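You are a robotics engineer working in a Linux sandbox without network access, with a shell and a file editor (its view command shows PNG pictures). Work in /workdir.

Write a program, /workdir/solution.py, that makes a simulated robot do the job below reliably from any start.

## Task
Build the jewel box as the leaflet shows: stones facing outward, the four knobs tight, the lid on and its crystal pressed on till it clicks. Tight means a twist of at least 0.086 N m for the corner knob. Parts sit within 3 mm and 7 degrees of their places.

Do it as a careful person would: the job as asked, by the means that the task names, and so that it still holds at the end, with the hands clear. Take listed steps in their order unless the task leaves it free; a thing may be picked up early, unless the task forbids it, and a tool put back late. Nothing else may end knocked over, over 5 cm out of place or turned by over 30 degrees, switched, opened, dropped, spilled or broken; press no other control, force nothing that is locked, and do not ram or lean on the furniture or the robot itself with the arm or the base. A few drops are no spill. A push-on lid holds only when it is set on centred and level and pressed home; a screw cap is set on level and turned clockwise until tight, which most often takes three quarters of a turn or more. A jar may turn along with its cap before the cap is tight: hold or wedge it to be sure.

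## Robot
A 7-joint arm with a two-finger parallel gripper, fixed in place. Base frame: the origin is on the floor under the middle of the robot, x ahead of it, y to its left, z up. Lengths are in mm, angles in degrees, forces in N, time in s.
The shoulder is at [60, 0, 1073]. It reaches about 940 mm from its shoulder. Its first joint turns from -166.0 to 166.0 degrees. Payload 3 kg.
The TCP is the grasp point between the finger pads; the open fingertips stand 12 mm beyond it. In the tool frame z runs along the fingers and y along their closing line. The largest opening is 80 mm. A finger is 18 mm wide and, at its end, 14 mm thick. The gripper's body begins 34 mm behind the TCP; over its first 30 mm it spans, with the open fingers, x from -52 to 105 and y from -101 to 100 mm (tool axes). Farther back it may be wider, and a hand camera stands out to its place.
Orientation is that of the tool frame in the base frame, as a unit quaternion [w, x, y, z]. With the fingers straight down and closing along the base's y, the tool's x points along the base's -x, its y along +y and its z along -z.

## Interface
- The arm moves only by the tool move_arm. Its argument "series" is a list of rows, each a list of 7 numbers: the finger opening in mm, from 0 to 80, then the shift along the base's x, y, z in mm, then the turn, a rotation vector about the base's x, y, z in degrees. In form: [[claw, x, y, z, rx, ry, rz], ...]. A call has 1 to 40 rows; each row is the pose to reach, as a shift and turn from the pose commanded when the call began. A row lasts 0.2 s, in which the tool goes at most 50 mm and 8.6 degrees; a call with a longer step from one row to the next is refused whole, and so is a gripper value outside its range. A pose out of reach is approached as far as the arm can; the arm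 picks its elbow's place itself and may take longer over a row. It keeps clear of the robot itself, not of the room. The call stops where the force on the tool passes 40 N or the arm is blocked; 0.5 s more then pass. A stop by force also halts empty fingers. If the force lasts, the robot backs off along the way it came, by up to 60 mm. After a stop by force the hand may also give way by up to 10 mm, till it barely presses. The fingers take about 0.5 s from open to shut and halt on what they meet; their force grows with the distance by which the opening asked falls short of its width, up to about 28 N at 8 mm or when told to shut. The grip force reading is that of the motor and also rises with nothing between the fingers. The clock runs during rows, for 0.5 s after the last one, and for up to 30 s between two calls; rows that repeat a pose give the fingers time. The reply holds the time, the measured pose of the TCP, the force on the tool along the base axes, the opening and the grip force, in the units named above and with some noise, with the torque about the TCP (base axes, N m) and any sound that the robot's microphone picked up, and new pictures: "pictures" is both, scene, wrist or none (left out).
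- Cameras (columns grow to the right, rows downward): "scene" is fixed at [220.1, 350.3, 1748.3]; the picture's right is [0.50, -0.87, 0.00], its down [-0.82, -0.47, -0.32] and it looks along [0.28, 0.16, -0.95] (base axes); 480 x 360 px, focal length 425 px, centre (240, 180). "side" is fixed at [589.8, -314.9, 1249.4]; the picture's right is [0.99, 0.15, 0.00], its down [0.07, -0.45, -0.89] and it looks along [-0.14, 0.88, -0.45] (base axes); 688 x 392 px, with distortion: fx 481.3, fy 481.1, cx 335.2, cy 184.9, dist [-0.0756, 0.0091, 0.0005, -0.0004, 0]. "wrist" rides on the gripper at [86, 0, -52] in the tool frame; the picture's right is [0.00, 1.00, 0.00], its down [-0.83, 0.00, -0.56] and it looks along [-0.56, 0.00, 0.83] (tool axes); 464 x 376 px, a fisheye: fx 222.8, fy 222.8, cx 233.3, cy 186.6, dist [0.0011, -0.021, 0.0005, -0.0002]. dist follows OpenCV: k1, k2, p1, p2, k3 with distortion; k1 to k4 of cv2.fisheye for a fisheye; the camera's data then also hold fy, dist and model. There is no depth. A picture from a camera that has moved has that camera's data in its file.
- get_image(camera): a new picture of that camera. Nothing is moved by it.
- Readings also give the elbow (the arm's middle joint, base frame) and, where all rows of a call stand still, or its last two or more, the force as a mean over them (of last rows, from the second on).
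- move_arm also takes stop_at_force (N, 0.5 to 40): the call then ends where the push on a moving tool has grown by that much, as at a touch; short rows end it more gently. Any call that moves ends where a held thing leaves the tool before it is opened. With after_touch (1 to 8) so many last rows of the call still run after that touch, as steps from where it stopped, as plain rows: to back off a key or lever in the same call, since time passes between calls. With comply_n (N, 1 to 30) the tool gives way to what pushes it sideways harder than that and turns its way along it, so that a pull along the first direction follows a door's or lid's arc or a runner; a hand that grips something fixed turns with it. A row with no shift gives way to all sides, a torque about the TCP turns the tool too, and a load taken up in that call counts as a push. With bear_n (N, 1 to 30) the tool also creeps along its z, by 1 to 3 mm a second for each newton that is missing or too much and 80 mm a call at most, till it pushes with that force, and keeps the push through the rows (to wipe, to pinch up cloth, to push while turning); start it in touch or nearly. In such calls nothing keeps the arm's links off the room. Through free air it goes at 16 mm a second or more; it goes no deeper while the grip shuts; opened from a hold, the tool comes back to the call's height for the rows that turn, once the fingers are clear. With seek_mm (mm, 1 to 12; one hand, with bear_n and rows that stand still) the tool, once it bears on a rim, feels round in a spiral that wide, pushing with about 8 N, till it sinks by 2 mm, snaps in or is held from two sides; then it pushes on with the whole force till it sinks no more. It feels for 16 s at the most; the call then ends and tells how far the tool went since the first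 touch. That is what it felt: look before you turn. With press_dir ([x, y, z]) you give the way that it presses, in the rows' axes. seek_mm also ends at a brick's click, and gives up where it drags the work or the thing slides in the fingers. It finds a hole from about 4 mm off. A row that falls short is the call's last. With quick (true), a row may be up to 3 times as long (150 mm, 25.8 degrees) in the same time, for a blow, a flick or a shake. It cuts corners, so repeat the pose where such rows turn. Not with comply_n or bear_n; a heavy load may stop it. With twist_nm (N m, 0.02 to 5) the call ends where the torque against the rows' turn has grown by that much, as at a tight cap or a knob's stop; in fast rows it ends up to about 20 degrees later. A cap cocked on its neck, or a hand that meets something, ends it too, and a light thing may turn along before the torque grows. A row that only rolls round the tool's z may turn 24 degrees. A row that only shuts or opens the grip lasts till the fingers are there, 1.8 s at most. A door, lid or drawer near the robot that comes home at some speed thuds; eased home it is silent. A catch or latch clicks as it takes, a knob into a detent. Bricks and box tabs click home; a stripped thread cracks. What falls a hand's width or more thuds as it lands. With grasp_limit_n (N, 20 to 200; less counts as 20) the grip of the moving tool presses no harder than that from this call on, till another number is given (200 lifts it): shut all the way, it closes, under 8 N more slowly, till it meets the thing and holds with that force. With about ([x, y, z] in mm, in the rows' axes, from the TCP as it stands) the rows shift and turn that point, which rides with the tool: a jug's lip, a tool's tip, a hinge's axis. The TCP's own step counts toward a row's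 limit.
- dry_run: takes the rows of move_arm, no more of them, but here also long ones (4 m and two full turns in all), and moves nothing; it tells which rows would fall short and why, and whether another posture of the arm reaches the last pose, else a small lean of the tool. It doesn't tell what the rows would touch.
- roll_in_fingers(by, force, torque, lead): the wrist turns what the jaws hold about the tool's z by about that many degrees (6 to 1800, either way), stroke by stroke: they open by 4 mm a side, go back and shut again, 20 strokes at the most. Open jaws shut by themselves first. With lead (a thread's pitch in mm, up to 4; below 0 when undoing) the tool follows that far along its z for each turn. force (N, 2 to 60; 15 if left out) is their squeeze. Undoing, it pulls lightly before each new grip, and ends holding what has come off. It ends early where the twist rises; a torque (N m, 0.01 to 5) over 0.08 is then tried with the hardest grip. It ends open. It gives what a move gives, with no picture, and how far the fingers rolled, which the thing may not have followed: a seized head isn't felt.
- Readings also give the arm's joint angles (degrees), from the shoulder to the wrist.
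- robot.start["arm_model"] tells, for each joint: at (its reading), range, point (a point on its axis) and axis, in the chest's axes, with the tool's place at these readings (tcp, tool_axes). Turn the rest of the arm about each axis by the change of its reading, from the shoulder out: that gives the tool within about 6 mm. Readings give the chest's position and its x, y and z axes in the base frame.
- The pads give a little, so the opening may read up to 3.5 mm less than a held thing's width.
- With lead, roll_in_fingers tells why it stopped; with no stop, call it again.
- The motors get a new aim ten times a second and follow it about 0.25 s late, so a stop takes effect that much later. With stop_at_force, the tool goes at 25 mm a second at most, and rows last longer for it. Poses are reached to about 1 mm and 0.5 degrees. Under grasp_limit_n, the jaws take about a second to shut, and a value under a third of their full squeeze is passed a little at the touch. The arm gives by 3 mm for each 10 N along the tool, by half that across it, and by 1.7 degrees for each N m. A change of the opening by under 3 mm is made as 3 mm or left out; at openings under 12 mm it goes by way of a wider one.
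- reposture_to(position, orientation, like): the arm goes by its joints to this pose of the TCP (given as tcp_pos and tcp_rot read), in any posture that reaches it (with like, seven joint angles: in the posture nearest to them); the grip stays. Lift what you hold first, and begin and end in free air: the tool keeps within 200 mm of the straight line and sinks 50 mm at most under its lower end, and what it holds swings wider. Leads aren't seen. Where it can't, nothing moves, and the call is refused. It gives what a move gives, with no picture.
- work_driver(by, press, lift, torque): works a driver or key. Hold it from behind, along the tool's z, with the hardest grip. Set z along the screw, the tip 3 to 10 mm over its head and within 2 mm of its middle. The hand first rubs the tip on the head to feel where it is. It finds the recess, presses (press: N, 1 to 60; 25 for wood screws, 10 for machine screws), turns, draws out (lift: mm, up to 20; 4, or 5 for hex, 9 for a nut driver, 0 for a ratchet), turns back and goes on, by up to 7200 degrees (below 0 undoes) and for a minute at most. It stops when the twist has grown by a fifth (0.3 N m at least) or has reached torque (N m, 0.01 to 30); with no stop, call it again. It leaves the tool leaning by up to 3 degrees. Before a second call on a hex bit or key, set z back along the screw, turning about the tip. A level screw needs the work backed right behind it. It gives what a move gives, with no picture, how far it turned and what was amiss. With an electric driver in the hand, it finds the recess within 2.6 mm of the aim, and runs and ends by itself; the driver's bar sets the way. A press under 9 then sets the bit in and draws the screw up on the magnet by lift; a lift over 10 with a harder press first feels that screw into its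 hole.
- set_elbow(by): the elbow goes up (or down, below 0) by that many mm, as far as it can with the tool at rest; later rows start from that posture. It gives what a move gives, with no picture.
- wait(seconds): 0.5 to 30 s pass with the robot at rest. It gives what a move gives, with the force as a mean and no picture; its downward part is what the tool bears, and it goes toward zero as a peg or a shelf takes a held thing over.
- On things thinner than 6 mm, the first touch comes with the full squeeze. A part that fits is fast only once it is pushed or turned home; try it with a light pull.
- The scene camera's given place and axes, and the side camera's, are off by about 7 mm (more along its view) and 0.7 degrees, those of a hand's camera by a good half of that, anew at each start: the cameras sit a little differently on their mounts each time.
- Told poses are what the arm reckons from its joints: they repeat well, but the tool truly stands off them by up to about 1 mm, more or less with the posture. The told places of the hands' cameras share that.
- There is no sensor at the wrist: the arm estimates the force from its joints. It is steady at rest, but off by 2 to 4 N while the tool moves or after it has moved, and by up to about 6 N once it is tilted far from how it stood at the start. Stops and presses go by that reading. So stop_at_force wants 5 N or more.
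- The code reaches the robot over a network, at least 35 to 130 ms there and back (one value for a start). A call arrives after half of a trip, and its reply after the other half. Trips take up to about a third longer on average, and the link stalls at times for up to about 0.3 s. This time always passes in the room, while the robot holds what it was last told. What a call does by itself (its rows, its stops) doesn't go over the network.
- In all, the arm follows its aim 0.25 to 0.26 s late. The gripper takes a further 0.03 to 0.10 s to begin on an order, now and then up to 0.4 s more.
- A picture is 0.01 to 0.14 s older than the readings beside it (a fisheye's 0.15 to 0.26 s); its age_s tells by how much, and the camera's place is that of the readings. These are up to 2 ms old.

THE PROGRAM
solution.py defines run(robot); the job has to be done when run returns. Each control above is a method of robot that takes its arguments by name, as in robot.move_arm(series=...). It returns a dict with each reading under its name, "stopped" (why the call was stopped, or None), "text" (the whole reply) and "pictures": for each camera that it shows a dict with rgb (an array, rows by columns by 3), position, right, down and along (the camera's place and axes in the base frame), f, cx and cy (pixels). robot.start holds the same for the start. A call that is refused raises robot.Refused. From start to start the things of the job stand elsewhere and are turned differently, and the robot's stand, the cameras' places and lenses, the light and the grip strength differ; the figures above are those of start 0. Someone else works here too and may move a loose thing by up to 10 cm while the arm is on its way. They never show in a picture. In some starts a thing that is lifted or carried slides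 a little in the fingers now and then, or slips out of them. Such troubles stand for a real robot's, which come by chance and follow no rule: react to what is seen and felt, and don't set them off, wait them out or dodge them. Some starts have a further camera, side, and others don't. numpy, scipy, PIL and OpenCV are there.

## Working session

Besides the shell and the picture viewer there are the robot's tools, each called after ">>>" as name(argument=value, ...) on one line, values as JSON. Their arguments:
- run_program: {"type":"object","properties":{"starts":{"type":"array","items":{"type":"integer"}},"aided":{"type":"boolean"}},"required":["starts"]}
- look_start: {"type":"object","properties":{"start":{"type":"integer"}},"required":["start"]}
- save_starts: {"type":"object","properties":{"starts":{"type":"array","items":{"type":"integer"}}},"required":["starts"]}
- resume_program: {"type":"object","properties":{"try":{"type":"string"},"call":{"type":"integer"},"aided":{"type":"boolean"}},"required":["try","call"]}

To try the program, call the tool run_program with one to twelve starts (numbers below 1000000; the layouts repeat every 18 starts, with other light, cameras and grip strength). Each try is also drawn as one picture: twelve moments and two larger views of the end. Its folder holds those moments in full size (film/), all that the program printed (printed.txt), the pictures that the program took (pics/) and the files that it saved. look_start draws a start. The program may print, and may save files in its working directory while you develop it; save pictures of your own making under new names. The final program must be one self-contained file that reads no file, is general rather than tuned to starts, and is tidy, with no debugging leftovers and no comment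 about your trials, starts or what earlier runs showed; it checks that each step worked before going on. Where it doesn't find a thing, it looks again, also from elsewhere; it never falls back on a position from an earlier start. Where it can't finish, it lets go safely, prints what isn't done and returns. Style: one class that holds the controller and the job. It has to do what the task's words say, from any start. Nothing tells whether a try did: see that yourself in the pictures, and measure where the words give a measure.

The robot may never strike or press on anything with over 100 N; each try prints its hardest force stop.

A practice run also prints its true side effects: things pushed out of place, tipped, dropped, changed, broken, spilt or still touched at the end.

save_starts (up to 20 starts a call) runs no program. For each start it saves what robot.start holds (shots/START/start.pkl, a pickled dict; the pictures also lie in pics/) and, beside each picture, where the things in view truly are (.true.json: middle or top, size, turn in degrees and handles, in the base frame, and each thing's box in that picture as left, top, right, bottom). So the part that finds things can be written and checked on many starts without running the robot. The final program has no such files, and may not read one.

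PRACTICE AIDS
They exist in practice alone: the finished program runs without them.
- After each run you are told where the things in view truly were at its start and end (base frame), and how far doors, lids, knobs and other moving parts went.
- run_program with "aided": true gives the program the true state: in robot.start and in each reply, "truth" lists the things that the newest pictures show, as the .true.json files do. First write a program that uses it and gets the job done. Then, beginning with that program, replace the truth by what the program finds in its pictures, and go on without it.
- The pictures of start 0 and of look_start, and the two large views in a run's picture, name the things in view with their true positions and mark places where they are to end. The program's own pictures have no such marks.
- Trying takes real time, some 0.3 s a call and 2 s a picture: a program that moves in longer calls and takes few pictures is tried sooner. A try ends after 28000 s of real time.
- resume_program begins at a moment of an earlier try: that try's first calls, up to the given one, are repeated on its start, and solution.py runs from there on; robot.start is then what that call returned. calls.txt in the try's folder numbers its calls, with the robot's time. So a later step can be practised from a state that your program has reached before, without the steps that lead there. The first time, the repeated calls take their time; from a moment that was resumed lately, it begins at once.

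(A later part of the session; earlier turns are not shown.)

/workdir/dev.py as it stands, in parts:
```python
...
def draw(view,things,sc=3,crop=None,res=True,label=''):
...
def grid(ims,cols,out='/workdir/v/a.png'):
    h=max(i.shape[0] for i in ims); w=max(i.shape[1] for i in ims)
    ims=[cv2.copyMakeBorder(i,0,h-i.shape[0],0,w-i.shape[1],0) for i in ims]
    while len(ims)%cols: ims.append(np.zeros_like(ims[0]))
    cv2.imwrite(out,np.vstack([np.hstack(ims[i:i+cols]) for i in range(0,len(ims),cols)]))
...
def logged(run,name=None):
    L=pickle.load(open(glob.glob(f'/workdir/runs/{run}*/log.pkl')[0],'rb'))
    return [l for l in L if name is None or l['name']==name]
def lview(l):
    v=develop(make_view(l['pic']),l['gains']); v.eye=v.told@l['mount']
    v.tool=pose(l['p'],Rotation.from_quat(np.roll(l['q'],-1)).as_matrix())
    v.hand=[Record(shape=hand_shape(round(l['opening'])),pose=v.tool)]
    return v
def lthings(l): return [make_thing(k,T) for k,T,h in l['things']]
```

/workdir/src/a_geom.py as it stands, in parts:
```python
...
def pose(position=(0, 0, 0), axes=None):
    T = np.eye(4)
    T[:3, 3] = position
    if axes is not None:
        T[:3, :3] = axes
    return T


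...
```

```bash
cd /workdir && cat dev.py && cat src/c_vision.py
```

```text
import glob,pickle,sys,os
for f in sorted(glob.glob('/workdir/src/*.py')): exec(compile(open(f).read(),f,'exec'))
np.set_printoptions(precision=2,suppress=True,linewidth=150)
def draw(view,things,sc=3,crop=None,res=True,label=''):
    im=cv2.resize((np.clip(view.rgb,0,1)*255).astype(np.uint8)[:,:,::-1],None,fx=sc,fy=sc,interpolation=cv2.INTER_CUBIC)
    for t in things:
        e=visible_edges(view,t,[o for o in things if o is not t])
        for p,o in zip(e.pixels,e.outline):
            cv2.circle(im,tuple(int(round(c*16)) for c in (p+.5)*sc-.5),12,(0,255,0) if o else (255,255,0),-1,cv2.LINE_AA,4)
    if crop is not None:
        c,r=crop; c=project(view,np.array(c,float)) if len(c)==3 else np.array(c)
        im=cv2.getRectSubPix(im,(int(2*r*sc),int(2*r*sc)),tuple(map(float,np.clip(c,0,np.array(view.size)-1)*sc)))
    cv2.putText(im,label,(3,12),0,.45,(0,255,255),1)
    return im
def grid(ims,cols,out='/workdir/v/a.png'):
    h=max(i.shape[0] for i in ims); w=max(i.shape[1] for i in ims)
    ims=[cv2.copyMakeBorder(i,0,h-i.shape[0],0,w-i.shape[1],0) for i in ims]
    while len(ims)%cols: ims.append(np.zeros_like(ims[0]))
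    cv2.imwrite(out,np.vstack([np.hstack(ims[i:i+cols]) for i in range(0,len(ims),cols)]))
def ortho(view,T,xr,yr,z,sc):
    xs=np.arange(xr[0],xr[1],1/sc); ys=np.arange(yr[1],yr[0],-1/sc)
    P=np.stack([*np.meshgrid(xs,ys),np.full((len(ys),len(xs)),z)],-1)
    return (np.clip(sample(view.rgb,project(view,apply(T,P))),0,1)*255).astype(np.uint8)[:,:,::-1].copy()
def show(T): return np.r_[T[:3,3],bearing(T[:3,0]),angle_between(T[:3,2],Z)]
def tune(builder,params,T,views,others=(),free=(9,9,.01,.01,.01,9),steps=(1,.5,.25,.12),reach=3):
    params=dict(params); th=Record(shape=builder(**params),pose=T)
    def score(p):
        t=Record(shape=builder(**p),pose=th.pose); w=np.concatenate([edge_equations(v,t,others,reach)[3] for v in views]); return w.mean()
    for st in steps:
        fit(th,views,others,free,(4,3,2,2)); best=score(params)
        for k in params:
            for sg in (1,-1):
                for _ in range(8):
                    p=dict(params); p[k]+=sg*st; s=score(p)
                    if s>best: best,params=s,p
                    else: break
        th.shape=builder(**params)
    print({k:round(v,2) for k,v in params.items()},round(best,3),show(th.pose)); return th

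import json,time
def truth0(i):
    T={}
    for f in glob.glob(f'/workdir/shots/{i}/pics/*.true.json'):
        for t in json.load(open(f))['things']: T[(t['name'],tuple(t['centre']))]=t
    return list(T.values())
def true_mat(i):
    f=[t for t in truth0(i) if t['name']=='top frame'][0]
    return flat(*f['centre'][:2],748,f['yaw'])@shift(-289,-69.5,0)
def wrist_view(l,m=np.eye(4),gains=np.ones(3)):
    v=develop(make_view(l['pic']),gains); v.eye=v.told@m
    v.tool=pose(l['p'],Rotation.from_quat(np.roll(l['q'],-1)).as_matrix())
    v.hand=[Record(shape=hand_shape(l['opening']),pose=v.eye@inverse(m)@inverse(v.told)@v.tool)]
    return v

KIND={'marble base':'base','corner post':'post','top frame':'frame','jewel box lid':'lid','corner knob':'knob'}
def versus(t,truth):
    c=[u for u in truth if KIND.get(u['name'],u['name'])==t.kind]
    if not c: return None
    u=min(c,key=lambda u:np.linalg.norm(middle(t)-u['centre']))
    if np.linalg.norm(middle(t)-u['centre'])>40: return None
    return np.r_[middle(t)-u['centre'],wrap(bearing(t.pose[:3,0])-u['yaw'],{'post':90,'knob':.001}.get(t.kind,180)),tilt(t),u['tilt']]
def falsecol(v):
    pal=np.float32([(0,200,255),(255,255,0),(160,100,255),(255,0,120),(120,120,120),(0,50,0),(0,0,0)])
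    return np.clip(v.maps[...,:7]@pal[:v.maps.shape[2]],0,255).astype(np.uint8)
def rgb8(v,g=1): return (np.clip(v.rgb*g,0,1)*255).astype(np.uint8)[:,:,::-1].copy()
def logged(run,name=None):
    L=pickle.load(open(glob.glob(f'/workdir/runs/{run}*/log.pkl')[0],'rb'))
    return [l for l in L if name is None or l['name']==name]
def lview(l):
    v=develop(make_view(l['pic']),l['gains']); v.eye=v.told@l['mount']
    v.tool=pose(l['p'],Rotation.from_quat(np.roll(l['q'],-1)).as_matrix())
    v.hand=[Record(shape=hand_shape(round(l['opening'])),pose=v.tool)]
    return v
def lthings(l): return [make_thing(k,T) for k,T,h in l['things']]


# ---------------------------------------------------------------- pictures

def ramp(value, low, high):
    return np.clip((value - low) / (high - low), 0, 1)


def colour_maps(rgb):
    """How much each pixel of a white-balanced picture looks like each material, from 0 to 1."""
    hue, sat, val = cv2.split(cv2.cvtColor(cv2.GaussianBlur(rgb, (0, 0), 0.7), cv2.COLOR_RGB2HSV))

    def near(centre, width, fade):
        return ramp(np.abs(wrap(hue - centre)), width + fade, width)

    lit = ramp(val, 0.03, 0.07)
    faded_pink = near(320, 25, 10) * ramp(sat, 0.1, 0.22) * ramp(val, 0.8, 0.95)
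    purple = near(268, 30, 15) * ramp(sat, 0.1, 0.27) * lit * (1 - faded_pink)
    return np.dstack([
        near(45, 13, 10) * ramp(sat, 0.36, 0.55) * lit,
        near(183, 22, 14) * ramp(sat, 0.17, 0.36) * lit,
        np.maximum(near(335, 20, 12) * ramp(sat, 0.18, 0.35) * lit, faded_pink),
        cv2.morphologyEx(purple, cv2.MORPH_CLOSE, cv2.getStructuringElement(cv2.MORPH_ELLIPSE, (9, 9))),
        ramp(sat, 0.3, 0.18) * ramp(val, 0.25, 0.45),
        near(130, 45, 25) * ramp(sat, 0.04, 0.09) * ramp(sat, 0.45, 0.3) * ramp(val, 0.6, 0.45)]).astype(np.float32)


def make_view(picture):
    """A picture with its camera: told is the camera's reported pose and eye the corrected one."""
    axes = Rotation.from_matrix(np.column_stack([picture[k] for k in ("right", "down", "along")])).as_matrix()
    raw = np.asarray(picture["rgb"], np.float32) / 255
    view = Record(told=pose(picture["position"], axes), eye=pose(picture["position"], axes), raw=raw, hand=[],
                  size=raw.shape[1::-1], focal=np.array([picture["f"], picture.get("fy", picture["f"])]),
                  centre=np.array([picture["cx"], picture["cy"]]), model=picture.get("model"), dist=picture.get("dist"))
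    view.lit = in_picture(view, np.dstack(np.meshgrid(*map(np.arange, view.size))))
    return view


def develop(view, gains):
    rgb = np.minimum(view.raw * np.float32(gains / np.min(gains)), 1)
    view.rgb, view.maps = cv2.GaussianBlur(rgb, (0, 0), 0.6), colour_maps(rgb)
    return view


def project(view, points):
    local = (points - view.eye[:3, 3]) @ view.eye[:3, :3]
    off = np.maximum(np.hypot(local[..., 0], local[..., 1]), 1e-9)
    if view.model == "fisheye":
        theta = np.minimum(np.arctan2(off, local[..., 2]), 1.6)
        radius = theta * np.polyval([*view.dist[::-1], 1], theta ** 2)
    else:
        radius = off / np.maximum(local[..., 2], 1e-3)
    return local[..., :2] * (radius / off)[..., None] * view.focal + view.centre


def in_picture(view, pixels, border=4):
    inside = (pixels > border).all(-1) & (pixels < np.array(view.size) - 1 - border).all(-1)
    if view.model == "fisheye":
        inside &= np.linalg.norm(pixels - view.centre, axis=-1) < 228 - border
    return inside


@functools.lru_cache
def sight_lines(size, focal, centre, dist):
    """The direction that each pixel of the fisheye sees, in the camera's axes."""
    off = (np.dstack(np.meshgrid(*map(np.arange, size))) - centre) / focal
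    theta = np.linspace(0, 1.6, 400)
    theta = np.interp(np.linalg.norm(off, axis=2), theta * np.polyval([*dist[::-1], 1], theta ** 2), theta)
    return np.dstack([unit(off) * np.sin(theta)[..., None], np.cos(theta)]).astype(np.float32)


def render(view, things):
    """For each pixel, the distance to the nearest of the things and that thing's colour there."""
    rays = sight_lines(view.size, tuple(view.focal), tuple(view.centre), tuple(view.dist))
    depth, colour = np.full(rays.shape[:2], np.inf, np.float32), np.zeros(rays.shape[:2], np.int8)
    for thing in things:
        camera = inverse(thing.pose) @ view.eye
        for body in thing.shape.solids:
            pixels = project(view, apply(thing.pose, body.wire))
            (left, top), (right, bottom) = np.clip([pixels.min(0) - 1, pixels.max(0) + 2], 0, view.size).astype(int)
            window = np.s_[top:bottom, left:right]
            rate = rays[window] @ (body.planes[:, :3] @ camera[:3, :3]).T.astype(np.float32) + 1e-9
            cross = -(body.planes @ camera[:, 3]).astype(np.float32) / rate
            enter, leave = np.where(rate < 0, cross, 0).max(2), np.where(rate > 0, cross, np.inf).min(2)
            nearer = (enter < leave) & (enter < depth[window])
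            depth[window][nearer], colour[window][nearer] = enter[nearer], body.colour
    return depth, colour


def sample(image, pixels):
    flat_pixels = np.clip(pixels, -9, 9999).reshape(-1, 2).astype(np.float32)
    count = len(flat_pixels)
    grid = np.resize(flat_pixels, (count // 1024 + 1, 1024, 2))
    values = cv2.remap(image, grid, None, cv2.INTER_LINEAR, borderMode=cv2.BORDER_REPLICATE)
    return values.reshape(-1, *image.shape[2:])[:count].reshape(*pixels.shape[:-1], *image.shape[2:])


def hidden(view, points, things):
    """Which points are covered by the hand or by one of the things."""
    eye = view.eye[:3, 3]
    covered = np.zeros(len(points), bool)
    sight = points - eye
    length = np.linalg.norm(sight, axis=1)
    for thing in [*things, *view.hand]:
        to_thing = apply(thing.pose, thing.shape.middle) - eye
        nearest = np.clip(sight @ to_thing / length ** 2, 0, 1)[:, None] * sight
        close = np.flatnonzero(~covered & (np.linalg.norm(nearest - to_thing, axis=1) < thing.shape.radius))
        if len(close):
            back = inverse(thing.pose)
            local, local_eye = apply(back, points[close]), apply(back, eye)
            for body in thing.shape.solids:
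                covered[close] |= blocks(body, local, local_eye)
    return covered


def visible_edges(view, thing, others):
    """The shape's edge points that this view should show, with the outward direction in the picture."""
    form, axes = thing.shape, thing.pose[:3, :3]
    at, n1, n2 = apply(thing.pose, form.at), form.n1 @ axes.T, form.n2 @ axes.T
    to_eye = unit(view.eye[:3, 3] - at)
    face1, face2 = (n1 * to_eye).sum(1), (n2 * to_eye).sum(1)
    outline = (face1 > 0) != (face2 > 0)
    crease = (np.minimum(face1, face2) > 0.15) & ((n1 * n2).sum(1) < 0.5)
    keep = np.flatnonzero((outline | crease) & in_picture(view, project(view, at)))
    keep = keep[~hidden(view, at[keep], [thing, *others])]
    at = at[keep]
    pixels = project(view, at)
    slopes = np.stack([project(view, at + 0.1 * e) - pixels for e in (X, Y, Z)], -1) * 10
    tangent = np.einsum("nij,nj->ni", slopes, form.along[keep] @ axes.T)
    normal = unit(tangent[:, ::-1] * [1, -1])
    slope = np.einsum("ni,nij->nj", normal, slopes)
    sign = np.where((slope * (n1 + n2)[keep]).sum(1) < 0, -1, 1)[:, None]
    return Record(at=at, pixels=pixels, normal=normal * sign, slope=slope * sign, outline=outline[keep],
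                  colours=form.colours[keep])


def find_edges(view, edges, reach):
    """For each expected edge point: how many pixels further out the picture shows it, and how clearly."""
    steps = np.arange(-reach - 3, reach + 3.01, 0.5)
    line = edges.pixels[:, None] + edges.normal[:, None] * steps[:, None]
    rgb = sample(view.rgb, line)
    change = np.linalg.norm(rgb[:, 7:-3] - rgb[:, 3:-7], axis=2)
    own = np.zeros(line.shape[:2], np.float32)
    for colour in np.unique(edges.colours):
        rows = edges.colours == colour
        own[rows] = sample(np.ascontiguousarray(view.maps[..., colour]), line[rows])
    inner, outer = own[:, :-10], own[:, 10:]
    contrast = change / (change + 0.3 * np.linalg.norm(rgb[:, 5:-5], axis=2) + 0.03)
    fitting = np.where(edges.outline[:, None], (0.15 + inner) * (1.3 - outer), 0.1 + 0.6 * np.minimum(inner, outer))
    offsets = steps[6:-6]
    peak = (change[:, 1:-1] >= change[:, :-2]) & (change[:, 1:-1] >= change[:, 2:])
    score = (contrast * fitting)[:, 1:-1] * peak
    best = (score * np.exp(-0.5 * (offsets / reach) ** 2)).argmax(1)
    rows = np.arange(len(best))
    a, b, c = (change[rows, best + k] for k in range(3))
    fine = np.clip(0.25 * (a - c) / np.minimum(a - 2 * b + c, -1e-6), -0.25, 0.25)
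    return offsets[best] + fine, np.minimum(score[rows, best] / 0.4, 1)


def edge_equations(view, thing, others, reach):
    """Edge points, the pixels that each moves per mm, the misses in pixels and their weights."""
    edges = visible_edges(view, thing, others)
    if not len(edges.at):
        return edges.at, edges.slope, np.zeros(0), np.zeros(0)
    miss, clarity = find_edges(view, edges, reach)
    return edges.at, edges.slope, miss, clarity / (1 + (miss / (0.35 * reach)) ** 2)


def motion_rows(at, slope, centre):
    return np.hstack([slope, np.radians(np.cross(at - centre, slope))])


def fit(thing, views, others, freedom, reaches=(6, 4, 3, 2, 2, 2), axes=np.eye(3)):
    """Moves the thing's pose onto the edges in the views. Returns the share of its edges that were found.

    freedom is how far the pose may be expected to go along and about the axes.
    """
    first = thing.pose
    both = np.kron(np.eye(2), axes)
    prior = both @ np.diag(1 / np.square(freedom)) @ both.T
    quality = 0.0
    for reach in reaches:
        normal, right = prior.copy(), -prior @ difference(thing.pose, first)
        found = total = 0
        for view in views:
            at, slope, miss, weight = edge_equations(view, thing, others, reach)
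            rows = motion_rows(at, slope, thing.pose[:3, 3])
            normal += rows.T @ (rows * weight[:, None])
            right += rows.T @ (weight * miss)
            found, total = found + weight.sum(), total + len(weight)
        thing.pose = nudged(thing.pose, np.linalg.solve(normal, right))
        quality = found / max(total, 15 * len(views))
    return quality


def fit_mount(mount, things, views, others=(), reaches=(8, 6, 4, 3, 2, 2, 2, 2)):
    """Fits the camera's true place on its told one, together with things that stand level in all views."""
    size = 6 + 6 * len(things)
    prior = np.diag(1 / np.square([4, 4, 6, 0.6, 0.6, 0.6] + [30, 30, 30, 0.02, 0.02, 30] * len(things)))
    for reach in reaches:
        normal, right = prior.copy(), np.zeros(size)
        right[:6] = -prior[:6, :6] @ difference(mount, np.eye(4))
        for view in views:
            view.eye = view.told @ mount
            for k, thing in enumerate(things):
                rest = [t for t in (*things, *others) if t is not thing]
                at, slope, miss, weight = edge_equations(view, thing, rest, reach)
                rows = np.zeros((len(at), size))
                rows[:, :6] = -motion_rows(at, slope, view.eye[:3, 3]) @ np.kron(np.eye(2), view.told[:3, :3])
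                rows[:, 6 + 6 * k:12 + 6 * k] = motion_rows(at, slope, thing.pose[:3, 3])
                normal += rows.T @ (rows * weight[:, None])
                right += rows.T @ (weight * miss)
        step = np.linalg.solve(normal, right)
        mount = nudged(mount, step[:6])
        for k, thing in enumerate(things):
            thing.pose = nudged(thing.pose, step[6 + 6 * k:12 + 6 * k])
    for view in views:
        view.eye = view.told @ mount
    return mount
```

```bash
cd /workdir && cat src/c_with_search.py; cat src/d_arm.py
```

```text
# ---------------------------------------------------------------- finding things

def brightness(view):
    return np.log(view.raw.mean(2) + 0.05)


def find_mat(views):
    """The dark rectangle on the lighter table, by its outline in the views."""
    cell, best = 12, (-np.inf, None)
    xs, ys = np.arange(-500, 1300, cell), np.arange(-1100, 1100, cell)
    offsets = lattice(*[np.arange(-40, 41) * cell] * 2)
    kernels = {}
    for yaw in range(0, 180, 3):
        out = (np.abs(offsets @ turn(Z, yaw)[:2, :2]) - MAT_SIZE / 2).max(1).reshape(81, 81)
        outer, inner = (out > 0) & (out < 30), (out < 0) & (out > -30)
        kernels[yaw] = np.float32(outer / outer.sum() - inner / inner.sum())
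    for z in range(600, 901, 20):
        total, count = 0, 0.2
        for view in views:
            pixels = project(view, lattice(xs, ys, [z])).reshape(len(xs), len(ys), 2)
            seen = in_picture(view, pixels)
            green = view.raw[..., 1] - view.raw[..., [0, 2]].mean(2)
            light = np.clip((brightness(view) - np.median(brightness(view))) * 2, -1, 1) * ramp(green, -0.01, 0.01)
            total, count = total + sample(light, pixels) * seen, count + seen
        for yaw, kernel in kernels.items():
            score = cv2.filter2D(np.float32(total / count), -1, kernel, borderType=cv2.BORDER_CONSTANT)
            i, j = np.unravel_index(score.argmax(), score.shape)
            if score[i, j] > best[0]:
                best = score[i, j], flat(xs[i], ys[j], z, yaw)
    score, T = best
    return make_thing("mat", T if T[:2, 1] @ T[:2, 3] > 0 else T @ turn(Z, 180)), score


def pattern(view):
    """The small dark and light marks in a view, apart from those on the hand."""
    smooth = cv2.GaussianBlur(brightness(view), (0, 0), 2)
    marks = np.clip(smooth - cv2.GaussianBlur(smooth, (0, 0), 12), -0.4, 0.2)
    return marks * make_scene([view], []).clear[0] if view.hand else marks


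def find_leaflet(views, mat):
    """The leaflet behind the mat, by its pattern of dark drawings on white."""
    drawings = [(x, y) for x in (-150, -50, 50, 150) for y in (142, 227)] + [(-150, 56), (-25, 62), (125, 62)]
    drawings += [(105, 45), (145, 45), (105, 80), (145, 80), (-25, 45)]
    gaps = [(x, y) for x in (-198, -104, -4, 96, 196) for y in (142, 227)] + [(x, 55) for x in (-195, -85, 40, 190)]
    gaps += [(-150, 98), (-75, 30), (25, 30), (65, 30), (-60, 100), (40, 100)]
    marks = apply(turn(X, 60), np.c_[drawings + gaps, np.zeros(len(drawings + gaps))])
    weights = np.r_[np.full(len(drawings), -1 / len(drawings)), np.full(len(gaps), 1 / len(gaps))]
    places = lattice(np.arange(-360, 361, 10), np.arange(150, 331, 6), [-MAT_THICKNESS])
    yaws = np.arange(-24, 25, 3)
    points = apply(mat.pose, np.array([apply(turn(Z, yaw), marks) for yaw in yaws])[:, None] + places[:, None])
    scores = sum(sample(pattern(view), project(view, points)) @ weights for view in views)
    i, j = np.unravel_index(scores.argmax(), scores.shape)
    return make_thing("leaflet", mat.pose @ flat(*places[j], yaws[i]) @ turn(X, 60))


def settle_leaflet(leaflet, views, mat):
    """Moves the leaflet to and fro, and turns it, until the views agree best on its drawings."""
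    foot = flat(*leaflet.pose[:2, 3], mat.pose[2, 3] - MAT_THICKNESS, bearing(leaflet.pose[:3, 0]))
    poses = [foot @ flat(0, y, 0, yaw) @ turn(X, 60) for y, yaw in lattice(range(-30, 31, 2), range(-7, 8))]
    sheet = lattice(range(-190, 191, 10), range(30, 270, 10), [0])
    points = np.array([apply(T, sheet) for T in poses])
    seen = np.array([sample(pattern(view), project(view, points)) for view in views])
    leaflet.pose = poses[(seen.sum(0) ** 2 - (seen ** 2).sum(0)).sum(1).argmax()]


def felt_gains(views, mat):
    """Colour gains that give the mat its usual grey-green."""
    points = apply(mat.pose, lattice(np.arange(-340, 341, 10), np.arange(-120, 121, 10), [0]))
    colours = []
    for view in views:
        pixels = project(view, points)
        colours.append(sample(view.raw, pixels[in_picture(view, pixels) & ~hidden(view, points, [])]))
    colours = np.vstack(colours) + 0.01
    return np.array([0.92, 1, 0.95]) / np.median(colours / colours[:, 1:2], axis=0)


def lying(kind, yaw, height):
    """A part on its side, with its middle at that height over the origin."""
    return flat(0, 0, height, yaw) @ turn(Y, 90) @ shift(*-SHAPES[kind].middle)


def rests(kind):
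    """Ways in which a part may rest over a point of the mat, each with the (colour, height) cuts that show it."""
    def standing(period, step, z=0):
        return [flat(0, 0, z, yaw) for yaw in range(0, period, step)]

    if kind == "post":
        return ([(T, ((GOLD, 10), (GOLD, 28), (GOLD, 44))) for T in standing(90, 30)]
                + [(lying(kind, yaw, 6), ((GOLD, 6),)) for yaw in range(0, 180, 15)])
    if kind in GEMS:
        colour = SHAPES[kind].solids[0].colour
        return [(shift(z=z - 9), ((colour, z),)) for z in (1, 9)]
    if kind in PLATES:
        colour = SHAPES[kind].solids[0].colour
        fallen = [shift(z=2) @ T @ turn(X, 90) @ shift(*-SHAPES[kind].middle) for T in standing(180, 9)]
        return ([(T, ((colour, 18), (colour, 36))) for T in standing(180, 4)] + [(T, ((colour, 2),)) for T in fallen])
    if kind == "frame":
        return [(T, ((GOLD, z + 5),)) for z in (0, 12) for T in standing(180, 6, z)]
    cuts = ((PURPLE, 7), (GOLD, 18)) if kind == "lid" else ((PINK, 21),)
    return [(T, cuts) for T in standing(180, 6)]


def stencil(thing, colour, height, cell):
    """Weights that reward the colour within a level cut through the thing and penalise it just outside."""
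    reach = int((thing.shape.radius + 12) / cell)
    steps = np.arange(-reach, reach + 1) * cell
    points = apply(inverse(thing.pose), lattice(steps, steps, [height]))
    depth = np.max([depth_inside(body, points) for body in thing.shape.solids if body.colour == colour], axis=0)
    inside = (depth > -0.5).reshape(len(steps), -1)
    gap = ndimage.distance_transform_edt(~inside) * cell
    around = (gap > cell) & (gap <= 12)
    return np.float32(inside / inside.sum() - around / around.sum())


@functools.lru_cache
def stencils(kind, cell):
    return [(T, {cut: stencil(make_thing(kind, T), *cut, cell) for cut in cuts}) for T, cuts in rests(kind)]


def search(kind, scene, mat, near=None, span=130, count=4, cell=3.0):
    """Rough poses where the views agree on the part's colours, best first, near a point or all over the table."""
    if near is None:
        xs, ys = np.arange(-480, 560, cell), np.arange(-290, 290, cell)
    else:
        xs, ys = (c + np.arange(-span, span, cell) for c in apply(inverse(mat.pose), near)[:2])
    masks = [clear.astype(np.float32) for clear in scene.clear]

    @functools.lru_cache
    def evidence(colour, height):
        points, total, seen = apply(mat.pose, lattice(xs, ys, [height])), 0, 0.3
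        for view, mask in zip(scene.views, masks):
            values = sample(np.dstack([view.maps[..., colour] * mask, mask]), project(view, points))
            total, seen = total + values[:, 0], seen + values[:, 1]
        return (total / seen).reshape(len(xs), len(ys)) ** 2

    options = stencils(kind, cell)
    scores = np.array([np.mean([cv2.filter2D(evidence(*cut), -1, kernel, borderType=cv2.BORDER_CONSTANT)
                                for cut, kernel in kernels.items()], axis=0) for _, kernels in options])
    best = scores.max(0)
    peaks = np.argwhere((best == ndimage.maximum_filter(best, 7)) & (best > 0.02))
    peaks = sorted(peaks, key=lambda p: -best[tuple(p)])[:count]
    return [mat.pose @ shift(xs[i], ys[j]) @ options[scores[:, i, j].argmax()][0] for i, j in peaks]


def make_scene(views, known):
    """Views with, for each, how far the known things and the hand are, and the pixels that are clear of them."""
    depths = [render(view, [*known, *view.hand])[0] for view in views]
    clear = [view.lit & ~ndimage.maximum_filter(np.isfinite(depth), 5) for view, depth in zip(views, depths)]
    return Record(views=views, known=known, depths=depths, clear=clear)


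def likeness(thing, scene):
    """How well the thing's colours fill its outline in the views without spilling over it, from 0 to 1."""
    hit, area = 0.0, 10.0
    for view, behind, clear in zip(scene.views, scene.depths, scene.clear):
        depth, colour = render(view, [thing])
        x, y, w, h = cv2.boundingRect(np.isfinite(depth).view(np.uint8))
        if w:
            window = np.s_[max(y - 6, 0):y + h + 6, max(x - 6, 0):x + w + 6]
            depth, colour, maps = depth[window], colour[window], view.maps[window]
            shown = (depth < behind[window] + 4) & view.lit[window]
            weight = np.where(colour[shown] == WHITE, 0.1, 1)
            around = (cv2.dilate(shown.view(np.uint8), np.ones((11, 11))) > 0) & ~shown & clear[window]
            own = maps[around][:, list({body.colour for body in thing.shape.solids} - {WHITE})]
            hit += (maps[shown, colour[shown]] * (depth[shown] < behind[window][shown] - 4)) @ weight
            area += weight.sum() + own.max(1, initial=0).sum()
    return float(hit / area)


def exposure(thing, scene):
    """The share of the thing that the most telling of the views shows."""
    points = apply(thing.pose, thing.shape.cloud[::3])
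    return max(np.mean(in_picture(view, project(view, points)) & ~hidden(view, points, scene.known)) for view in scene.views)


def gem_poses(kind, centre):
    """A knob or crystal on its foot, its head or any facet, or leaning, each with how unlikely that is."""
    ways = [(0, 360, 0), (180, 360, 0), (90, 15, 0), (118, 20, 0.005), (150, 30, 0.015), (55, 30, 0.015), (25, 45, 0.04)]
    return [(flat(*centre, yaw) @ turn(Y, lean) @ shift(*-SHAPES[kind].middle), doubt)
            for lean, step, doubt in ways for yaw in range(0, 360, step)]


LEVEL, ANY_WAY = (9, 9, 0.01, 0.01, 0.01, 9), (9, 9, 9, 4, 4, 9)


def rested(kind, T, mat):
    """The nearest pose in which the part rests level on the mat or table, or the frame on its bars."""
    form = SHAPES[kind]
    down = max(np.vstack([np.eye(3), -np.eye(3)]), key=lambda axis: T[2, :3] @ axis)
    T = aligned(T @ shift(*form.middle), down, Z) @ shift(*-form.middle)
    above = apply(T, form.points)[:, 2].min() - ground(mat, apply(T, form.middle))
    return shift(z=(12 if kind == "frame" and above > 6 else 0) - above) @ T


def best_of(things):
    return max(things, key=lambda thing: thing.score, default=None)


def scored(kind, T, scene, freedom=None, reaches=(7, 5, 4, 3, 2, 2), doubt=0.0):
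    """The part fitted to a scene's views from a rough pose, with its likeness less the doubt as score."""
    thing = make_thing(kind, T)
    if freedom:
        fit(thing, scene.views, scene.known, freedom, reaches)
    thing.score, thing.doubt = likeness(thing, scene) - doubt, doubt
    return thing


def refined(kind, T, scene, mat):
    """The part's most likely pose near a rough one; resting level counts as likelier than leaning."""
    if kind in GEMS:
        thing = scored(kind, T, scene, (9, 9, 9, 0.01, 0.01, 0.01))
        for _ in range(2):
            ways = [scored(kind, U, scene, doubt=doubt) for U, doubt in gem_poses(kind, middle(thing))]
            ways.sort(key=lambda way: -way.score)
            thing = best_of([scored(kind, way.pose, scene, (3, 3, 3, 0.01, 0.01, 3), (3, 2, 2), way.doubt)
                             for way in ways[:4]])
        return thing
    yaws = {"post": (0, 30, 60), "base": (0, 90)}.get(kind, (0,))
    starts = [T @ turn(Z, yaw) for yaw in yaws] if abs(T[2, 2]) > 0.9 else [T]
    level = best_of([scored(kind, rested(kind, U, mat), scene, LEVEL) for U in starts])
    return best_of([level, *(scored(kind, U, scene, ANY_WAY, doubt=0.025) for U in (level.pose, T))])


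def locate(kind, guesses, scene, mat):
    """The part at the best of the guessed poses, or None where the views show none like it."""
    best = best_of([refined(kind, T, scene, mat) for T in guesses])
    return best if best and best.score > 0.25 else None


def facing(scene, thing, points, normal):
    """The views that face some points of the thing unhindered, each with the pixels of those points."""
    points, normal = apply(thing.pose, points), thing.pose[:3, :3] @ normal
    for view in scene.views:
        pixels = project(view, points)
        seen = in_picture(view, pixels) & ~hidden(view, points, scene.known)
        if unit(view.eye[:3, 3] - points.mean(0)) @ normal > 0.2 and seen.mean() > 0.7:
            yield view, pixels


def groove_turn(post, scene):
    """By how much to turn an upright post's pose so that its grooves lie toward +x and +y; None if unclear."""
    notches = []
    for yaw in range(0, 360, 90):
        points = apply(flat(0, 0, POST_HEIGHT, yaw), lattice([7.2, 8.4], [-6.2, 0, 6.2], [0]))
        contrasts = []
        for view, pixels in facing(scene, post, points, Z):
            left, centre, right = sample(view.rgb, pixels).reshape(2, 3, 3).mean(0)
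            change = min(np.linalg.norm(centre - left), np.linalg.norm(centre - right))
            contrasts.append(change / (np.linalg.norm(left + right) / 2 + 0.05))
        notches.append(np.mean(contrasts or [0]))
    pairs = np.array(notches) + np.roll(notches, -1)
    return 90 * pairs.argmax() if np.diff(np.sort(pairs))[-1] > 0.1 else None


def stones_turn(panel, scene):
    """By how much to turn a panel's pose so that its pink middle stone faces -y; None if unclear."""
    votes = [-side * (sample(view.maps, pixels)[:, PINK].mean() - 0.25) for side in (-1, 1)
             for view, pixels in facing(scene, panel, lattice([-4, 0, 4], [3 * side], [25, 28, 31]), side * Y)]
    return 180 * (sum(votes) < 0) if abs(sum(votes)) > 0.2 else None


# ---------------------------------------------------------------- kinematics

def reported_pose(reply):
    return pose(reply["tcp_pos"], Rotation.from_quat(np.roll(reply["tcp_rot"], -1)).as_matrix())


def make_arm(start):
    model = start["arm_model"]
    chest = pose(start["chest position"], np.array(start["chest axes"]).T)
    axes = unit(np.array(model["axis"]) @ chest[:3, :3].T)
    cross = np.array([np.cross(np.eye(3), a) for a in axes])
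    return Record(at=np.array(model["at"]), limits=np.array(model["range"]), axes=axes, cross=cross,
                  points=apply(chest, model["point"]), tool=reported_pose(start))


def forward(arm, joints):
    """The tool's pose, and each joint's point and axis."""
    angles = np.radians(joints - arm.at)[:, None, None]
    turns = np.eye(3) + np.sin(angles) * arm.cross + (1 - np.cos(angles)) * (arm.cross @ arm.cross)
    R, t, points, axes = np.eye(3), np.zeros(3), [], []
    for spin, point, axis in zip(turns, arm.points, arm.axes):
        points.append(R @ point + t)
        axes.append(R @ axis)
        R = R @ spin
        t = points[-1] - R @ point
    return pose(t, R) @ arm.tool, np.array(points), np.array(axes)


def heading_of(T):
    return bearing(-aligned(T, Z, -Z)[:3, 0])


def joints_for(arm, T, caution=1.0):
    """Joint angles that reach the pose with the elbow up and some room to every limit, or None."""
    azimuth = bearing(T[:3, 3] - 150 * T[:3, 2] - arm.points[0])
    joints = np.array([azimuth, 10, 0, 115, 0, 55, wrap(azimuth - heading_of(T))])
    moving = [0, 1, 3, 4, 5, 6]
    for _ in range(25):
        now, points, axes = forward(arm, joints)
        error = difference(T, now) * [1, 1, 1, 4, 4, 4]
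        if np.linalg.norm(error) < 0.5:
            break
        slopes = np.hstack([np.radians(np.cross(axes, now[:3, 3] - points)), 4 * axes])[moving]
        step = np.linalg.solve(slopes @ slopes.T + 0.02 * np.eye(6), slopes @ error)
        joints[moving] += step * min(1, 25 / np.abs(step).max())
    else:
        return None
    joints[6] = arm.limits[6].mean() + wrap(joints[6] - arm.limits[6].mean())
    low, high = arm.limits.T + caution * np.array([[8, 8, 8, 32, 35, 15, 15], [-8, -8, -8, -5, -35, -8, -15]])
    return joints if ((low < joints) & (joints < high)).all() else None


def strain(joints):
    """A cost for postures near the joints' ends or near a straight wrist; about 1 is still harmless."""
    beyond = [(55 - joints[3]) / 10, (joints[3] - 160) / 4, (abs(joints[4]) - 60) / 25, (15 - joints[5]) / 10,
              (abs(joints[6] + 45) - 90) / 30]
    return float(np.maximum(beyond, 0).sum())


def glide(start, end, roll=None, step=45.0, count=None):
    """Poses from start to end, each at most a row apart; roll picks the way round about the fingers' axis."""
    leans = [rotvec(T @ inverse(aligned(T, Z, -Z))) for T in (start, end)]
    first = heading_of(start)
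    swing = wrap(heading_of(end) - first)
    if roll is not None:
        swing += 360 * round((roll - swing) / 360)
    angle = abs(swing) + np.linalg.norm(leans[1] - leans[0])
    count = count or int(max(1, np.ceil(distance(start, end) / step), np.ceil(angle / 8.3)))
    return [nudged(tool_pose((1 - t) * start[:3, 3] + t * end[:3, 3], first + t * swing),
                   np.r_[0, 0, 0, (1 - t) * leans[0] + t * leans[1]]) for t in np.arange(1, count + 1) / count]


def raised(T, by):
    return shift(z=by) @ T


def make_world(mat, things):
    """Points all over the things, to keep the hand clear of."""
    return Record(mat=mat, cloud=np.vstack([apply(t.pose, t.shape.cloud) for t in (mat, *things)]).astype(np.float32))


def hand_corners(tool, boxes):
    return apply(tool, np.where(lattice((0, 1), (0, 1), (0, 1))[:, None], boxes[:, 1], boxes[:, 0]).reshape(-1, 3))


def clearance(world, tool, boxes, enough=30.0):
    """The least gap between the boxes, given in the tool's axes, and the world."""
    points = hand_corners(tool, boxes)
    near = ((world.cloud > points.min(0) - enough) & (world.cloud < points.max(0) + enough)).all(1)
    local = apply(inverse(tool), world.cloud[near]).T.astype(np.float32)
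    gap = min(enough, (points[:, 2] - ground(world.mat, points)).min() + 2)
    for low, high in boxes.astype(np.float32)[..., None]:
        gap = min(gap, np.maximum(low - local, local - high).max(0).min(initial=enough))
    return float(gap)


def room(world, tool, opening, least=0.0):
    """The hand's least gap to the world at a pose and on the way down to it."""
    gap = np.inf
    for rise in (0, 8, 20, 40, 70):
        gap = min(gap, clearance(world, raised(tool, rise), hand_boxes(opening), 8))
        if gap < least:
            break
    return gap
```

```bash
cd /workdir && cat src/a_geom.py src/b_shapes.py; cat ed.py
```

```text
"""Builds the jewel box: posts, panels, dividers, frame, knobs, lid and crystal, in the leaflet's order.

Lengths are in mm and angles in degrees. A pose is a 4 x 4 matrix. Every part has a shape whose origin is the
middle of its foot; parts are found by colour and then measured by fitting that shape to the wrist pictures.
"""
import functools
import itertools
from types import SimpleNamespace as Record

import cv2
import numpy as np
from scipy import ndimage
from scipy.spatial import ConvexHull, cKDTree
from scipy.spatial.transform import Rotation

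X, Y, Z = np.eye(3)


# ---------------------------------------------------------------- poses

def unit(v):
    v = np.asarray(v, float)
    return v / np.maximum(np.linalg.norm(v, axis=-1, keepdims=True), 1e-9)


def pose(position=(0, 0, 0), axes=None):
    T = np.eye(4)
    T[:3, 3] = position
    if axes is not None:
        T[:3, :3] = axes
    return T


def shift(x=0.0, y=0.0, z=0.0):
    return pose((x, y, z))


def turn(axis, degrees):
    return pose(axes=Rotation.from_rotvec(np.asarray(axis, float) * degrees, degrees=True).as_matrix())


def inverse(T):
    return pose(-T[:3, :3].T @ T[:3, 3], T[:3, :3].T)


def apply(T, points):
    return np.asarray(points, float) @ T[:3, :3].T + T[:3, 3]


def rotvec(T):
    return Rotation.from_matrix(T[:3, :3]).as_rotvec(degrees=True)


def nudged(T, step):
    """The pose shifted by step[:3] and turned about its own origin by step[3:], both in the outer axes."""
    return pose(T[:3, 3] + step[:3], turn(step[3:], 1)[:3, :3] @ T[:3, :3])


def difference(T, U):
    """The step for which nudged(U, step) is T."""
    return np.r_[T[:3, 3] - U[:3, 3], rotvec(T @ inverse(U))]


def distance(T, U):
    return float(np.linalg.norm(T[:3, 3] - U[:3, 3]))


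def angle_between(a, b):
    return float(np.degrees(np.arccos(np.clip(unit(a) @ unit(b), -1, 1))))


def bearing(v):
    return float(np.degrees(np.arctan2(v[1], v[0])))


def wrap(degrees, period=360):
    return (degrees + period / 2) % period - period / 2


def flat(x, y, z, yaw):
    return shift(x, y, z) @ turn(Z, yaw)


def aligned(T, axis, direction):
    """The pose after the least turn about its origin that lays its own axis along the direction."""
    now = T[:3, :3] @ axis
    pivot = np.cross(now, direction)
    if np.linalg.norm(pivot) < 1e-6:
        pivot = np.cross(now, [0.3, 0.5, 0.8])
    return nudged(T, np.r_[0, 0, 0, unit(pivot) * angle_between(now, direction)])


def tool_pose(position, heading, pitch=0.0):
    """Fingers down and the camera looking toward the heading; a positive pitch lifts the camera."""
    return shift(*position) @ turn(Z, heading) @ turn(Y, pitch + 180)


# ---------------------------------------------------------------- shapes

def spaced(start, end, step):
    return np.linspace(start, end, 2 + int(np.linalg.norm(end - start) / step))


def lattice(*values):
    return np.stack(np.meshgrid(*values, indexing="ij"), -1).reshape(-1, len(values)).astype(float)


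def corners(x, y, z):
    """Corners of a box; each argument is a (low, high) range or a width about zero."""
    return lattice(*(s if isinstance(s, tuple) else (-s / 2, s / 2) for s in (x, y, z)))


def lathe(profile, sides=16, at=(0, 0)):
    angles = np.arange(sides) * 2 * np.pi / sides
    return np.array([(at[0] + r * np.cos(a), at[1] + r * np.sin(a), z) for r, z in profile for a in angles])


def rectangle(x, y, at=(0, 0)):
    return np.array([(-x, -y), (x, -y), (x, y), (-x, y)]) / 2 + at


def solid(points, colour, outlined=True):
    """A convex body with its face planes and, for each edge, the two ends and the two face normals."""
    hull = ConvexHull(points)
    edges = []
    for i, neighbours in enumerate(hull.neighbors):
        for k, j in enumerate(neighbours):
            a, b = hull.equations[i, :3], hull.equations[j, :3]
            if i < j and a @ b < 0.9999:
                edges.append([*points[np.delete(hull.simplices[i], k)], a, b])
    body = Record(points=points[hull.vertices], planes=np.unique(hull.equations.round(5), axis=0),
                  edges=np.array(edges), colour=colour, outlined=outlined)
    body.wire = np.unique(np.round([p for a, b, _, _ in edges for p in spaced(a, b, 6)], 1), axis=0)
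    inner = lattice(*(spaced(low, high, 8) for low, high in zip(points.min(0), points.max(0))))
    body.cloud = np.vstack([body.wire, inner[depth_inside(body, inner) > -0.1]])
    return body


def rim(polygon, z, up=1, hole=False):
    """Edges round a flat face at height z (up is -1 for an underside), or round a hole in it."""
    edges = []
    for a, b in zip(polygon, np.roll(polygon, -1, axis=0)):
        wall = unit([b[1] - a[1], a[0] - b[0], 0]) * (-1 if hole else 1)
        edges.append([(*a, z), (*b, z), Z * up, wall])
    return np.array(edges, float)


def shape(solids, lines=(), step=2.5):
    """Bodies, plus points along their edges and along further (edges, colour) lines, for fitting."""
    samples, colours = [], []
    for edges, colour in [(s.edges, s.colour) for s in solids if s.outlined] + list(lines):
        for a, b, n1, n2 in edges:
            count = max(1, round(np.linalg.norm(b - a) / step))
            for t in (np.arange(count) + 0.5) / count:
                samples.append([a + (b - a) * t, unit(b - a), n1, n2])
                colours.append(colour)
    samples = np.array(samples).reshape(-1, 4, 3)
    points = np.vstack([s.points for s in solids])
    low, high = points.min(0), points.max(0)
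    return Record(solids=solids, at=samples[:, 0], along=samples[:, 1], n1=samples[:, 2], n2=samples[:, 3],
                  colours=np.array(colours, int), points=points, middle=(low + high) / 2, size=high - low,
                  radius=np.linalg.norm(high - low) / 2, cloud=np.vstack([s.cloud for s in solids]))


def depth_inside(body, points):
    """How far each point lies inside a convex body; below zero outside."""
    return -(points @ body.planes[:, :3].T + body.planes[:, 3]).max(1)


def blocks(body, points, eye):
    """Which of the sight lines from the points to the eye pass through the body."""
    start = points @ body.planes[:, :3].T + body.planes[:, 3] + 0.15
    rate = (body.planes[:, :3] @ eye + body.planes[:, 3] + 0.15) - start
    rate = np.where(np.abs(rate) < 1e-9, 1e-9, rate)
    cross = -start / rate
    enter = np.where(rate < 0, cross, 0).max(1)
    leave = np.where(rate > 0, cross, 1).min(1)
    return enter < leave


GOLD, TEAL, PINK, PURPLE, WHITE, FELT = range(6)
RODS = [(56, 41), (-56, 41), (-56, -41), (56, -41)]
FLOOR, ROD_TOP, POST_HEIGHT, FRAME_HEIGHT = 16.5, 86.0, 56.0, 6.0
FRAME_TOP = FLOOR + POST_HEIGHT + FRAME_HEIGHT
MAT_SIZE, MAT_THICKNESS = np.array([727.0, 290.0]), 8.0
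RACKS = [(x, y, half) for x, half in ((-164.5, 50), (-299.5, 35)) for y in (-100, -10, 80)]


def base_shape():
    bodies = [solid(corners(142, 112, (0, FLOOR)), WHITE)]
    for x, y in RODS:
        span = [tuple(sorted(np.sign(c) * np.array([2.75, p]))) for c, p in zip((x, y), (44, 37.5))]
        bodies.append(solid(corners(*span, (FLOOR, FLOOR + 6)), PINK))
        bodies.append(solid(lathe([(2.5, FLOOR + 8), (2.5, ROD_TOP - 1), (1.5, ROD_TOP)], 8, (x, y)), GOLD))
    return shape(bodies, step=4)


def frame_shape():
    bars = [corners(132, (y - 9.75, y + 9.75), (0, FRAME_HEIGHT)) for y in (-41.25, 41.25)]
    bars += [corners((x - 9.75, x + 9.75), 102, (0, FRAME_HEIGHT)) for x in (-56.25, 56.25)]
    lines = [rim(lathe([(3.5, 0)], 8, at)[:, :2], FRAME_HEIGHT, 1, True) for at in RODS]
    for z, up in ((FRAME_HEIGHT, 1), (0, -1)):
        lines += [rim(rectangle(132, 102), z, up), rim(rectangle(93, 63), z, up, True)]
    return shape([solid(bar, GOLD, False) for bar in bars], [(line, GOLD) for line in lines], 3.5)


def post_shape():
    """The grooves are in the faces toward +x and +y."""
    ends = [(rim(rectangle(8.8, 8.8), z, up, True), GOLD) for z, up in ((POST_HEIGHT, 1), (0, -1))]
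    return shape([solid(corners(20, 20, (0, POST_HEIGHT)), GOLD)], ends, 2)


def plate_shape(length, thickness, height, colour):
    """A panel or divider; a panel's stones face toward -y."""
    points = np.vstack([corners(length, thickness, (2.5, height)), corners(length - 4, 2, (0, 1))])
    return shape([solid(points, colour)])


def gem_shape(profile, colour):
    """A knob or the crystal: a faceted barrel on a gold collar."""
    radius, collar = profile[0]
    return shape([solid(lathe(profile, 12), colour), solid(lathe([(radius, 0), (radius, collar)], 12), GOLD)], step=2)


def lid_shape(low=4.0, high=8.0, boss=21.0, cut=4.0, radius=8.8):
    plate = np.vstack([corners(100, 70 - 2 * cut, (low, high)), corners(100 - 2 * cut, 70, (low, high))])
    return shape([solid(plate, PURPLE), solid(corners(90, 60, (0, low)), PURPLE, False),
                  solid(lathe([(radius, high), (radius, boss)]), GOLD), solid(lathe([(2, boss), (2, 28)], 8), GOLD)])


def mat_shape():
    """The kit's mat, from the middle of its top, with its racks, pegs and bars."""
    fittings = [lathe([(3.5, 0), (3.5, 12)], 6, (121, y)) for y in (80, 19, -42, -103)]
    for at in [(181, y) for y in (80, 19, -42, -103)] + [(271, -72)]:
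        fittings.append(lathe([(6, 0), (6, 3), (1.5, 9)], 6, at))
    fittings += [corners((x - 4, x + 4), (10, 129), (0, 12)) for x in (259, 319)]
    for x, y, half in RACKS:
        fittings += [corners((x + end - 7, x + end + 7), (y - 9, y + 9), (0, 13)) for end in (-half, half)]
    bodies = [solid(corners(*MAT_SIZE, (-MAT_THICKNESS, 0)), FELT, False)]
    bodies[0].cloud = bodies[0].wire
    bodies += [solid(points, WHITE, False) for points in fittings]
    return shape(bodies, [(rim(rectangle(*(MAT_SIZE - 8)), 0), FELT)], 12)


def hand_boxes(opening):
    """The hand as (low corner, high corner) boxes in the tool's axes."""
    half = opening / 2
    finger = [((-9, half, -7), (9, half + 14, 12)), ((-11, half + 8, -20), (11, half + 20, -5)),
              ((-11, half + 10, -34), (11, half + 28, -18))]
    other = [((a[0], -b[1], a[2]), (b[0], -a[1], b[2])) for a, b in finger]
    body = [((-22, -101, -50), (22, 101, -34)), ((-32, -101, -105), (32, 101, -50)),
            ((-52, -18, -105), (-22, 18, -42)), ((-55, -55, -300), (55, 55, -100)),
            ((30, -16, -105), (85, 16, -62)), ((82, -16, -90), (109, 16, -47))]
    return np.array(finger + other + body, float)


@functools.lru_cache
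def hand_shape(opening):
    """What the wrist camera sees of the hand."""
    bodies = [corners((-22, 22), 202, (-100, -34))]
    for side in (1, -1):
        half = side * opening / 2
        bodies.append(corners(18, (half, half + side * 14), (-7, 11.5)))
        bodies.append(np.vstack([corners(19, (half + side * 9, half + side * 16), (-7, -6)),
                                 corners(22, (half + side * 14, half + side * 28), (-36, -22))]))
    return shape([solid(points, FELT, False) for points in bodies], [(rim(rectangle(1, 1), 0), FELT)])


SHAPES = {
    "mat": mat_shape(), "leaflet": shape([solid(corners(430, (-5, 320), (-10, 4)), WHITE)], step=50),
    "base": base_shape(), "frame": frame_shape(), "post": post_shape(), "lid": lid_shape(),
    "long panel": plate_shape(99, 4, 55, PURPLE), "short panel": plate_shape(69, 4, 55, PURPLE),
    "long divider": plate_shape(105, 3, 44, PINK), "short divider": plate_shape(75, 3, 44, PINK),
    "knob": gem_shape([(7.5, 3), (9.4, 5.5), (9.4, 14.5), (7.5, 18), (4, 20)], TEAL),
    "crystal": gem_shape([(8.5, 3), (11, 6.5), (11, 15), (8.5, 19), (4.5, 21.5)], PINK)}

GEMS = ("knob", "crystal")
PLATES = ("long panel", "short panel", "long divider", "short divider")


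def make_thing(kind, T):
    """A part; once it is mounted, seat is its pose on the base and fast tells that it holds there."""
    return Record(kind=kind, shape=SHAPES[kind], pose=T, seat=None, fast=False, snags=0)


@functools.lru_cache(maxsize=2)
def joined_shape(seats):
    bodies = [solid(apply(np.reshape(seat, (4, 4)), body.points), body.colour, body.outlined)
              for kind, seat in seats for body in SHAPES[kind].solids]
    return shape(SHAPES["base"].solids + bodies, step=4)


def joined(base, parts):
    """The base and the parts mounted on it as one thing."""
    return Record(shape=joined_shape(tuple((part.kind, tuple(part.seat.flat)) for part in parts)), pose=base.pose)


def middle(thing):
    return apply(thing.pose, thing.shape.middle)


def top_of(thing):
    return apply(thing.pose, thing.shape.points)[:, 2].max()


def tilt(thing):
    return angle_between(thing.pose[:3, 2], Z)


def ground(mat, points):
    """The height of the mat or the table under each point."""
    on_mat = (np.abs(apply(inverse(mat.pose), points)[..., :2]) < MAT_SIZE / 2).all(-1)
    return mat.pose[2, 3] - MAT_THICKNESS * ~on_mat
class F:
    def __init__(s,p): s.p='/workdir/src/'+p; s.s=open(s.p).read()
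    def sub(s,a,b):
        assert s.s.count(a)==1,(s.s.count(a),a); s.s=s.s.replace(a,b); s.w()
    def span(s,a,b,new):
        i=s.s.index(a); j=s.s.index(b,i) if b else len(s.s); s.s=s.s[:i]+new+s.s[j:]; s.w()
    def w(s): open(s.p,'w').write(s.s)
```

```bash
cd /workdir && cat > t20.py <<'E'
from dev import *
L=logged('016_start5','post:3')
print(len(L),[round(l['time']) for l in L])
ims=[]
for l in L:
    if round(l['time']) in (274,302):
        v=lview(l); th=lthings(l); ims.append(draw(v,th,sc=1.5,label=str(l['time'])))
L=logged('016_start1','long panel:5')
for l in L:
    if 350<l['time']<359:
        v=lview(l); th=lthings(l); ims.append(draw(v,[],sc=3,crop=(th[1].pose[:3,3]+[0,0,40],116),label=str(l['time'])))
grid(ims,2)
E
python t20.py
```

```text
28 [257, 262, 266, 274, 289, 293, 297, 302, 308, 312, 319, 323, 329, 333, 341, 345, 351, 355, 362, 371, 378, 382, 390, 399, 407, 412, 419, 430]
```

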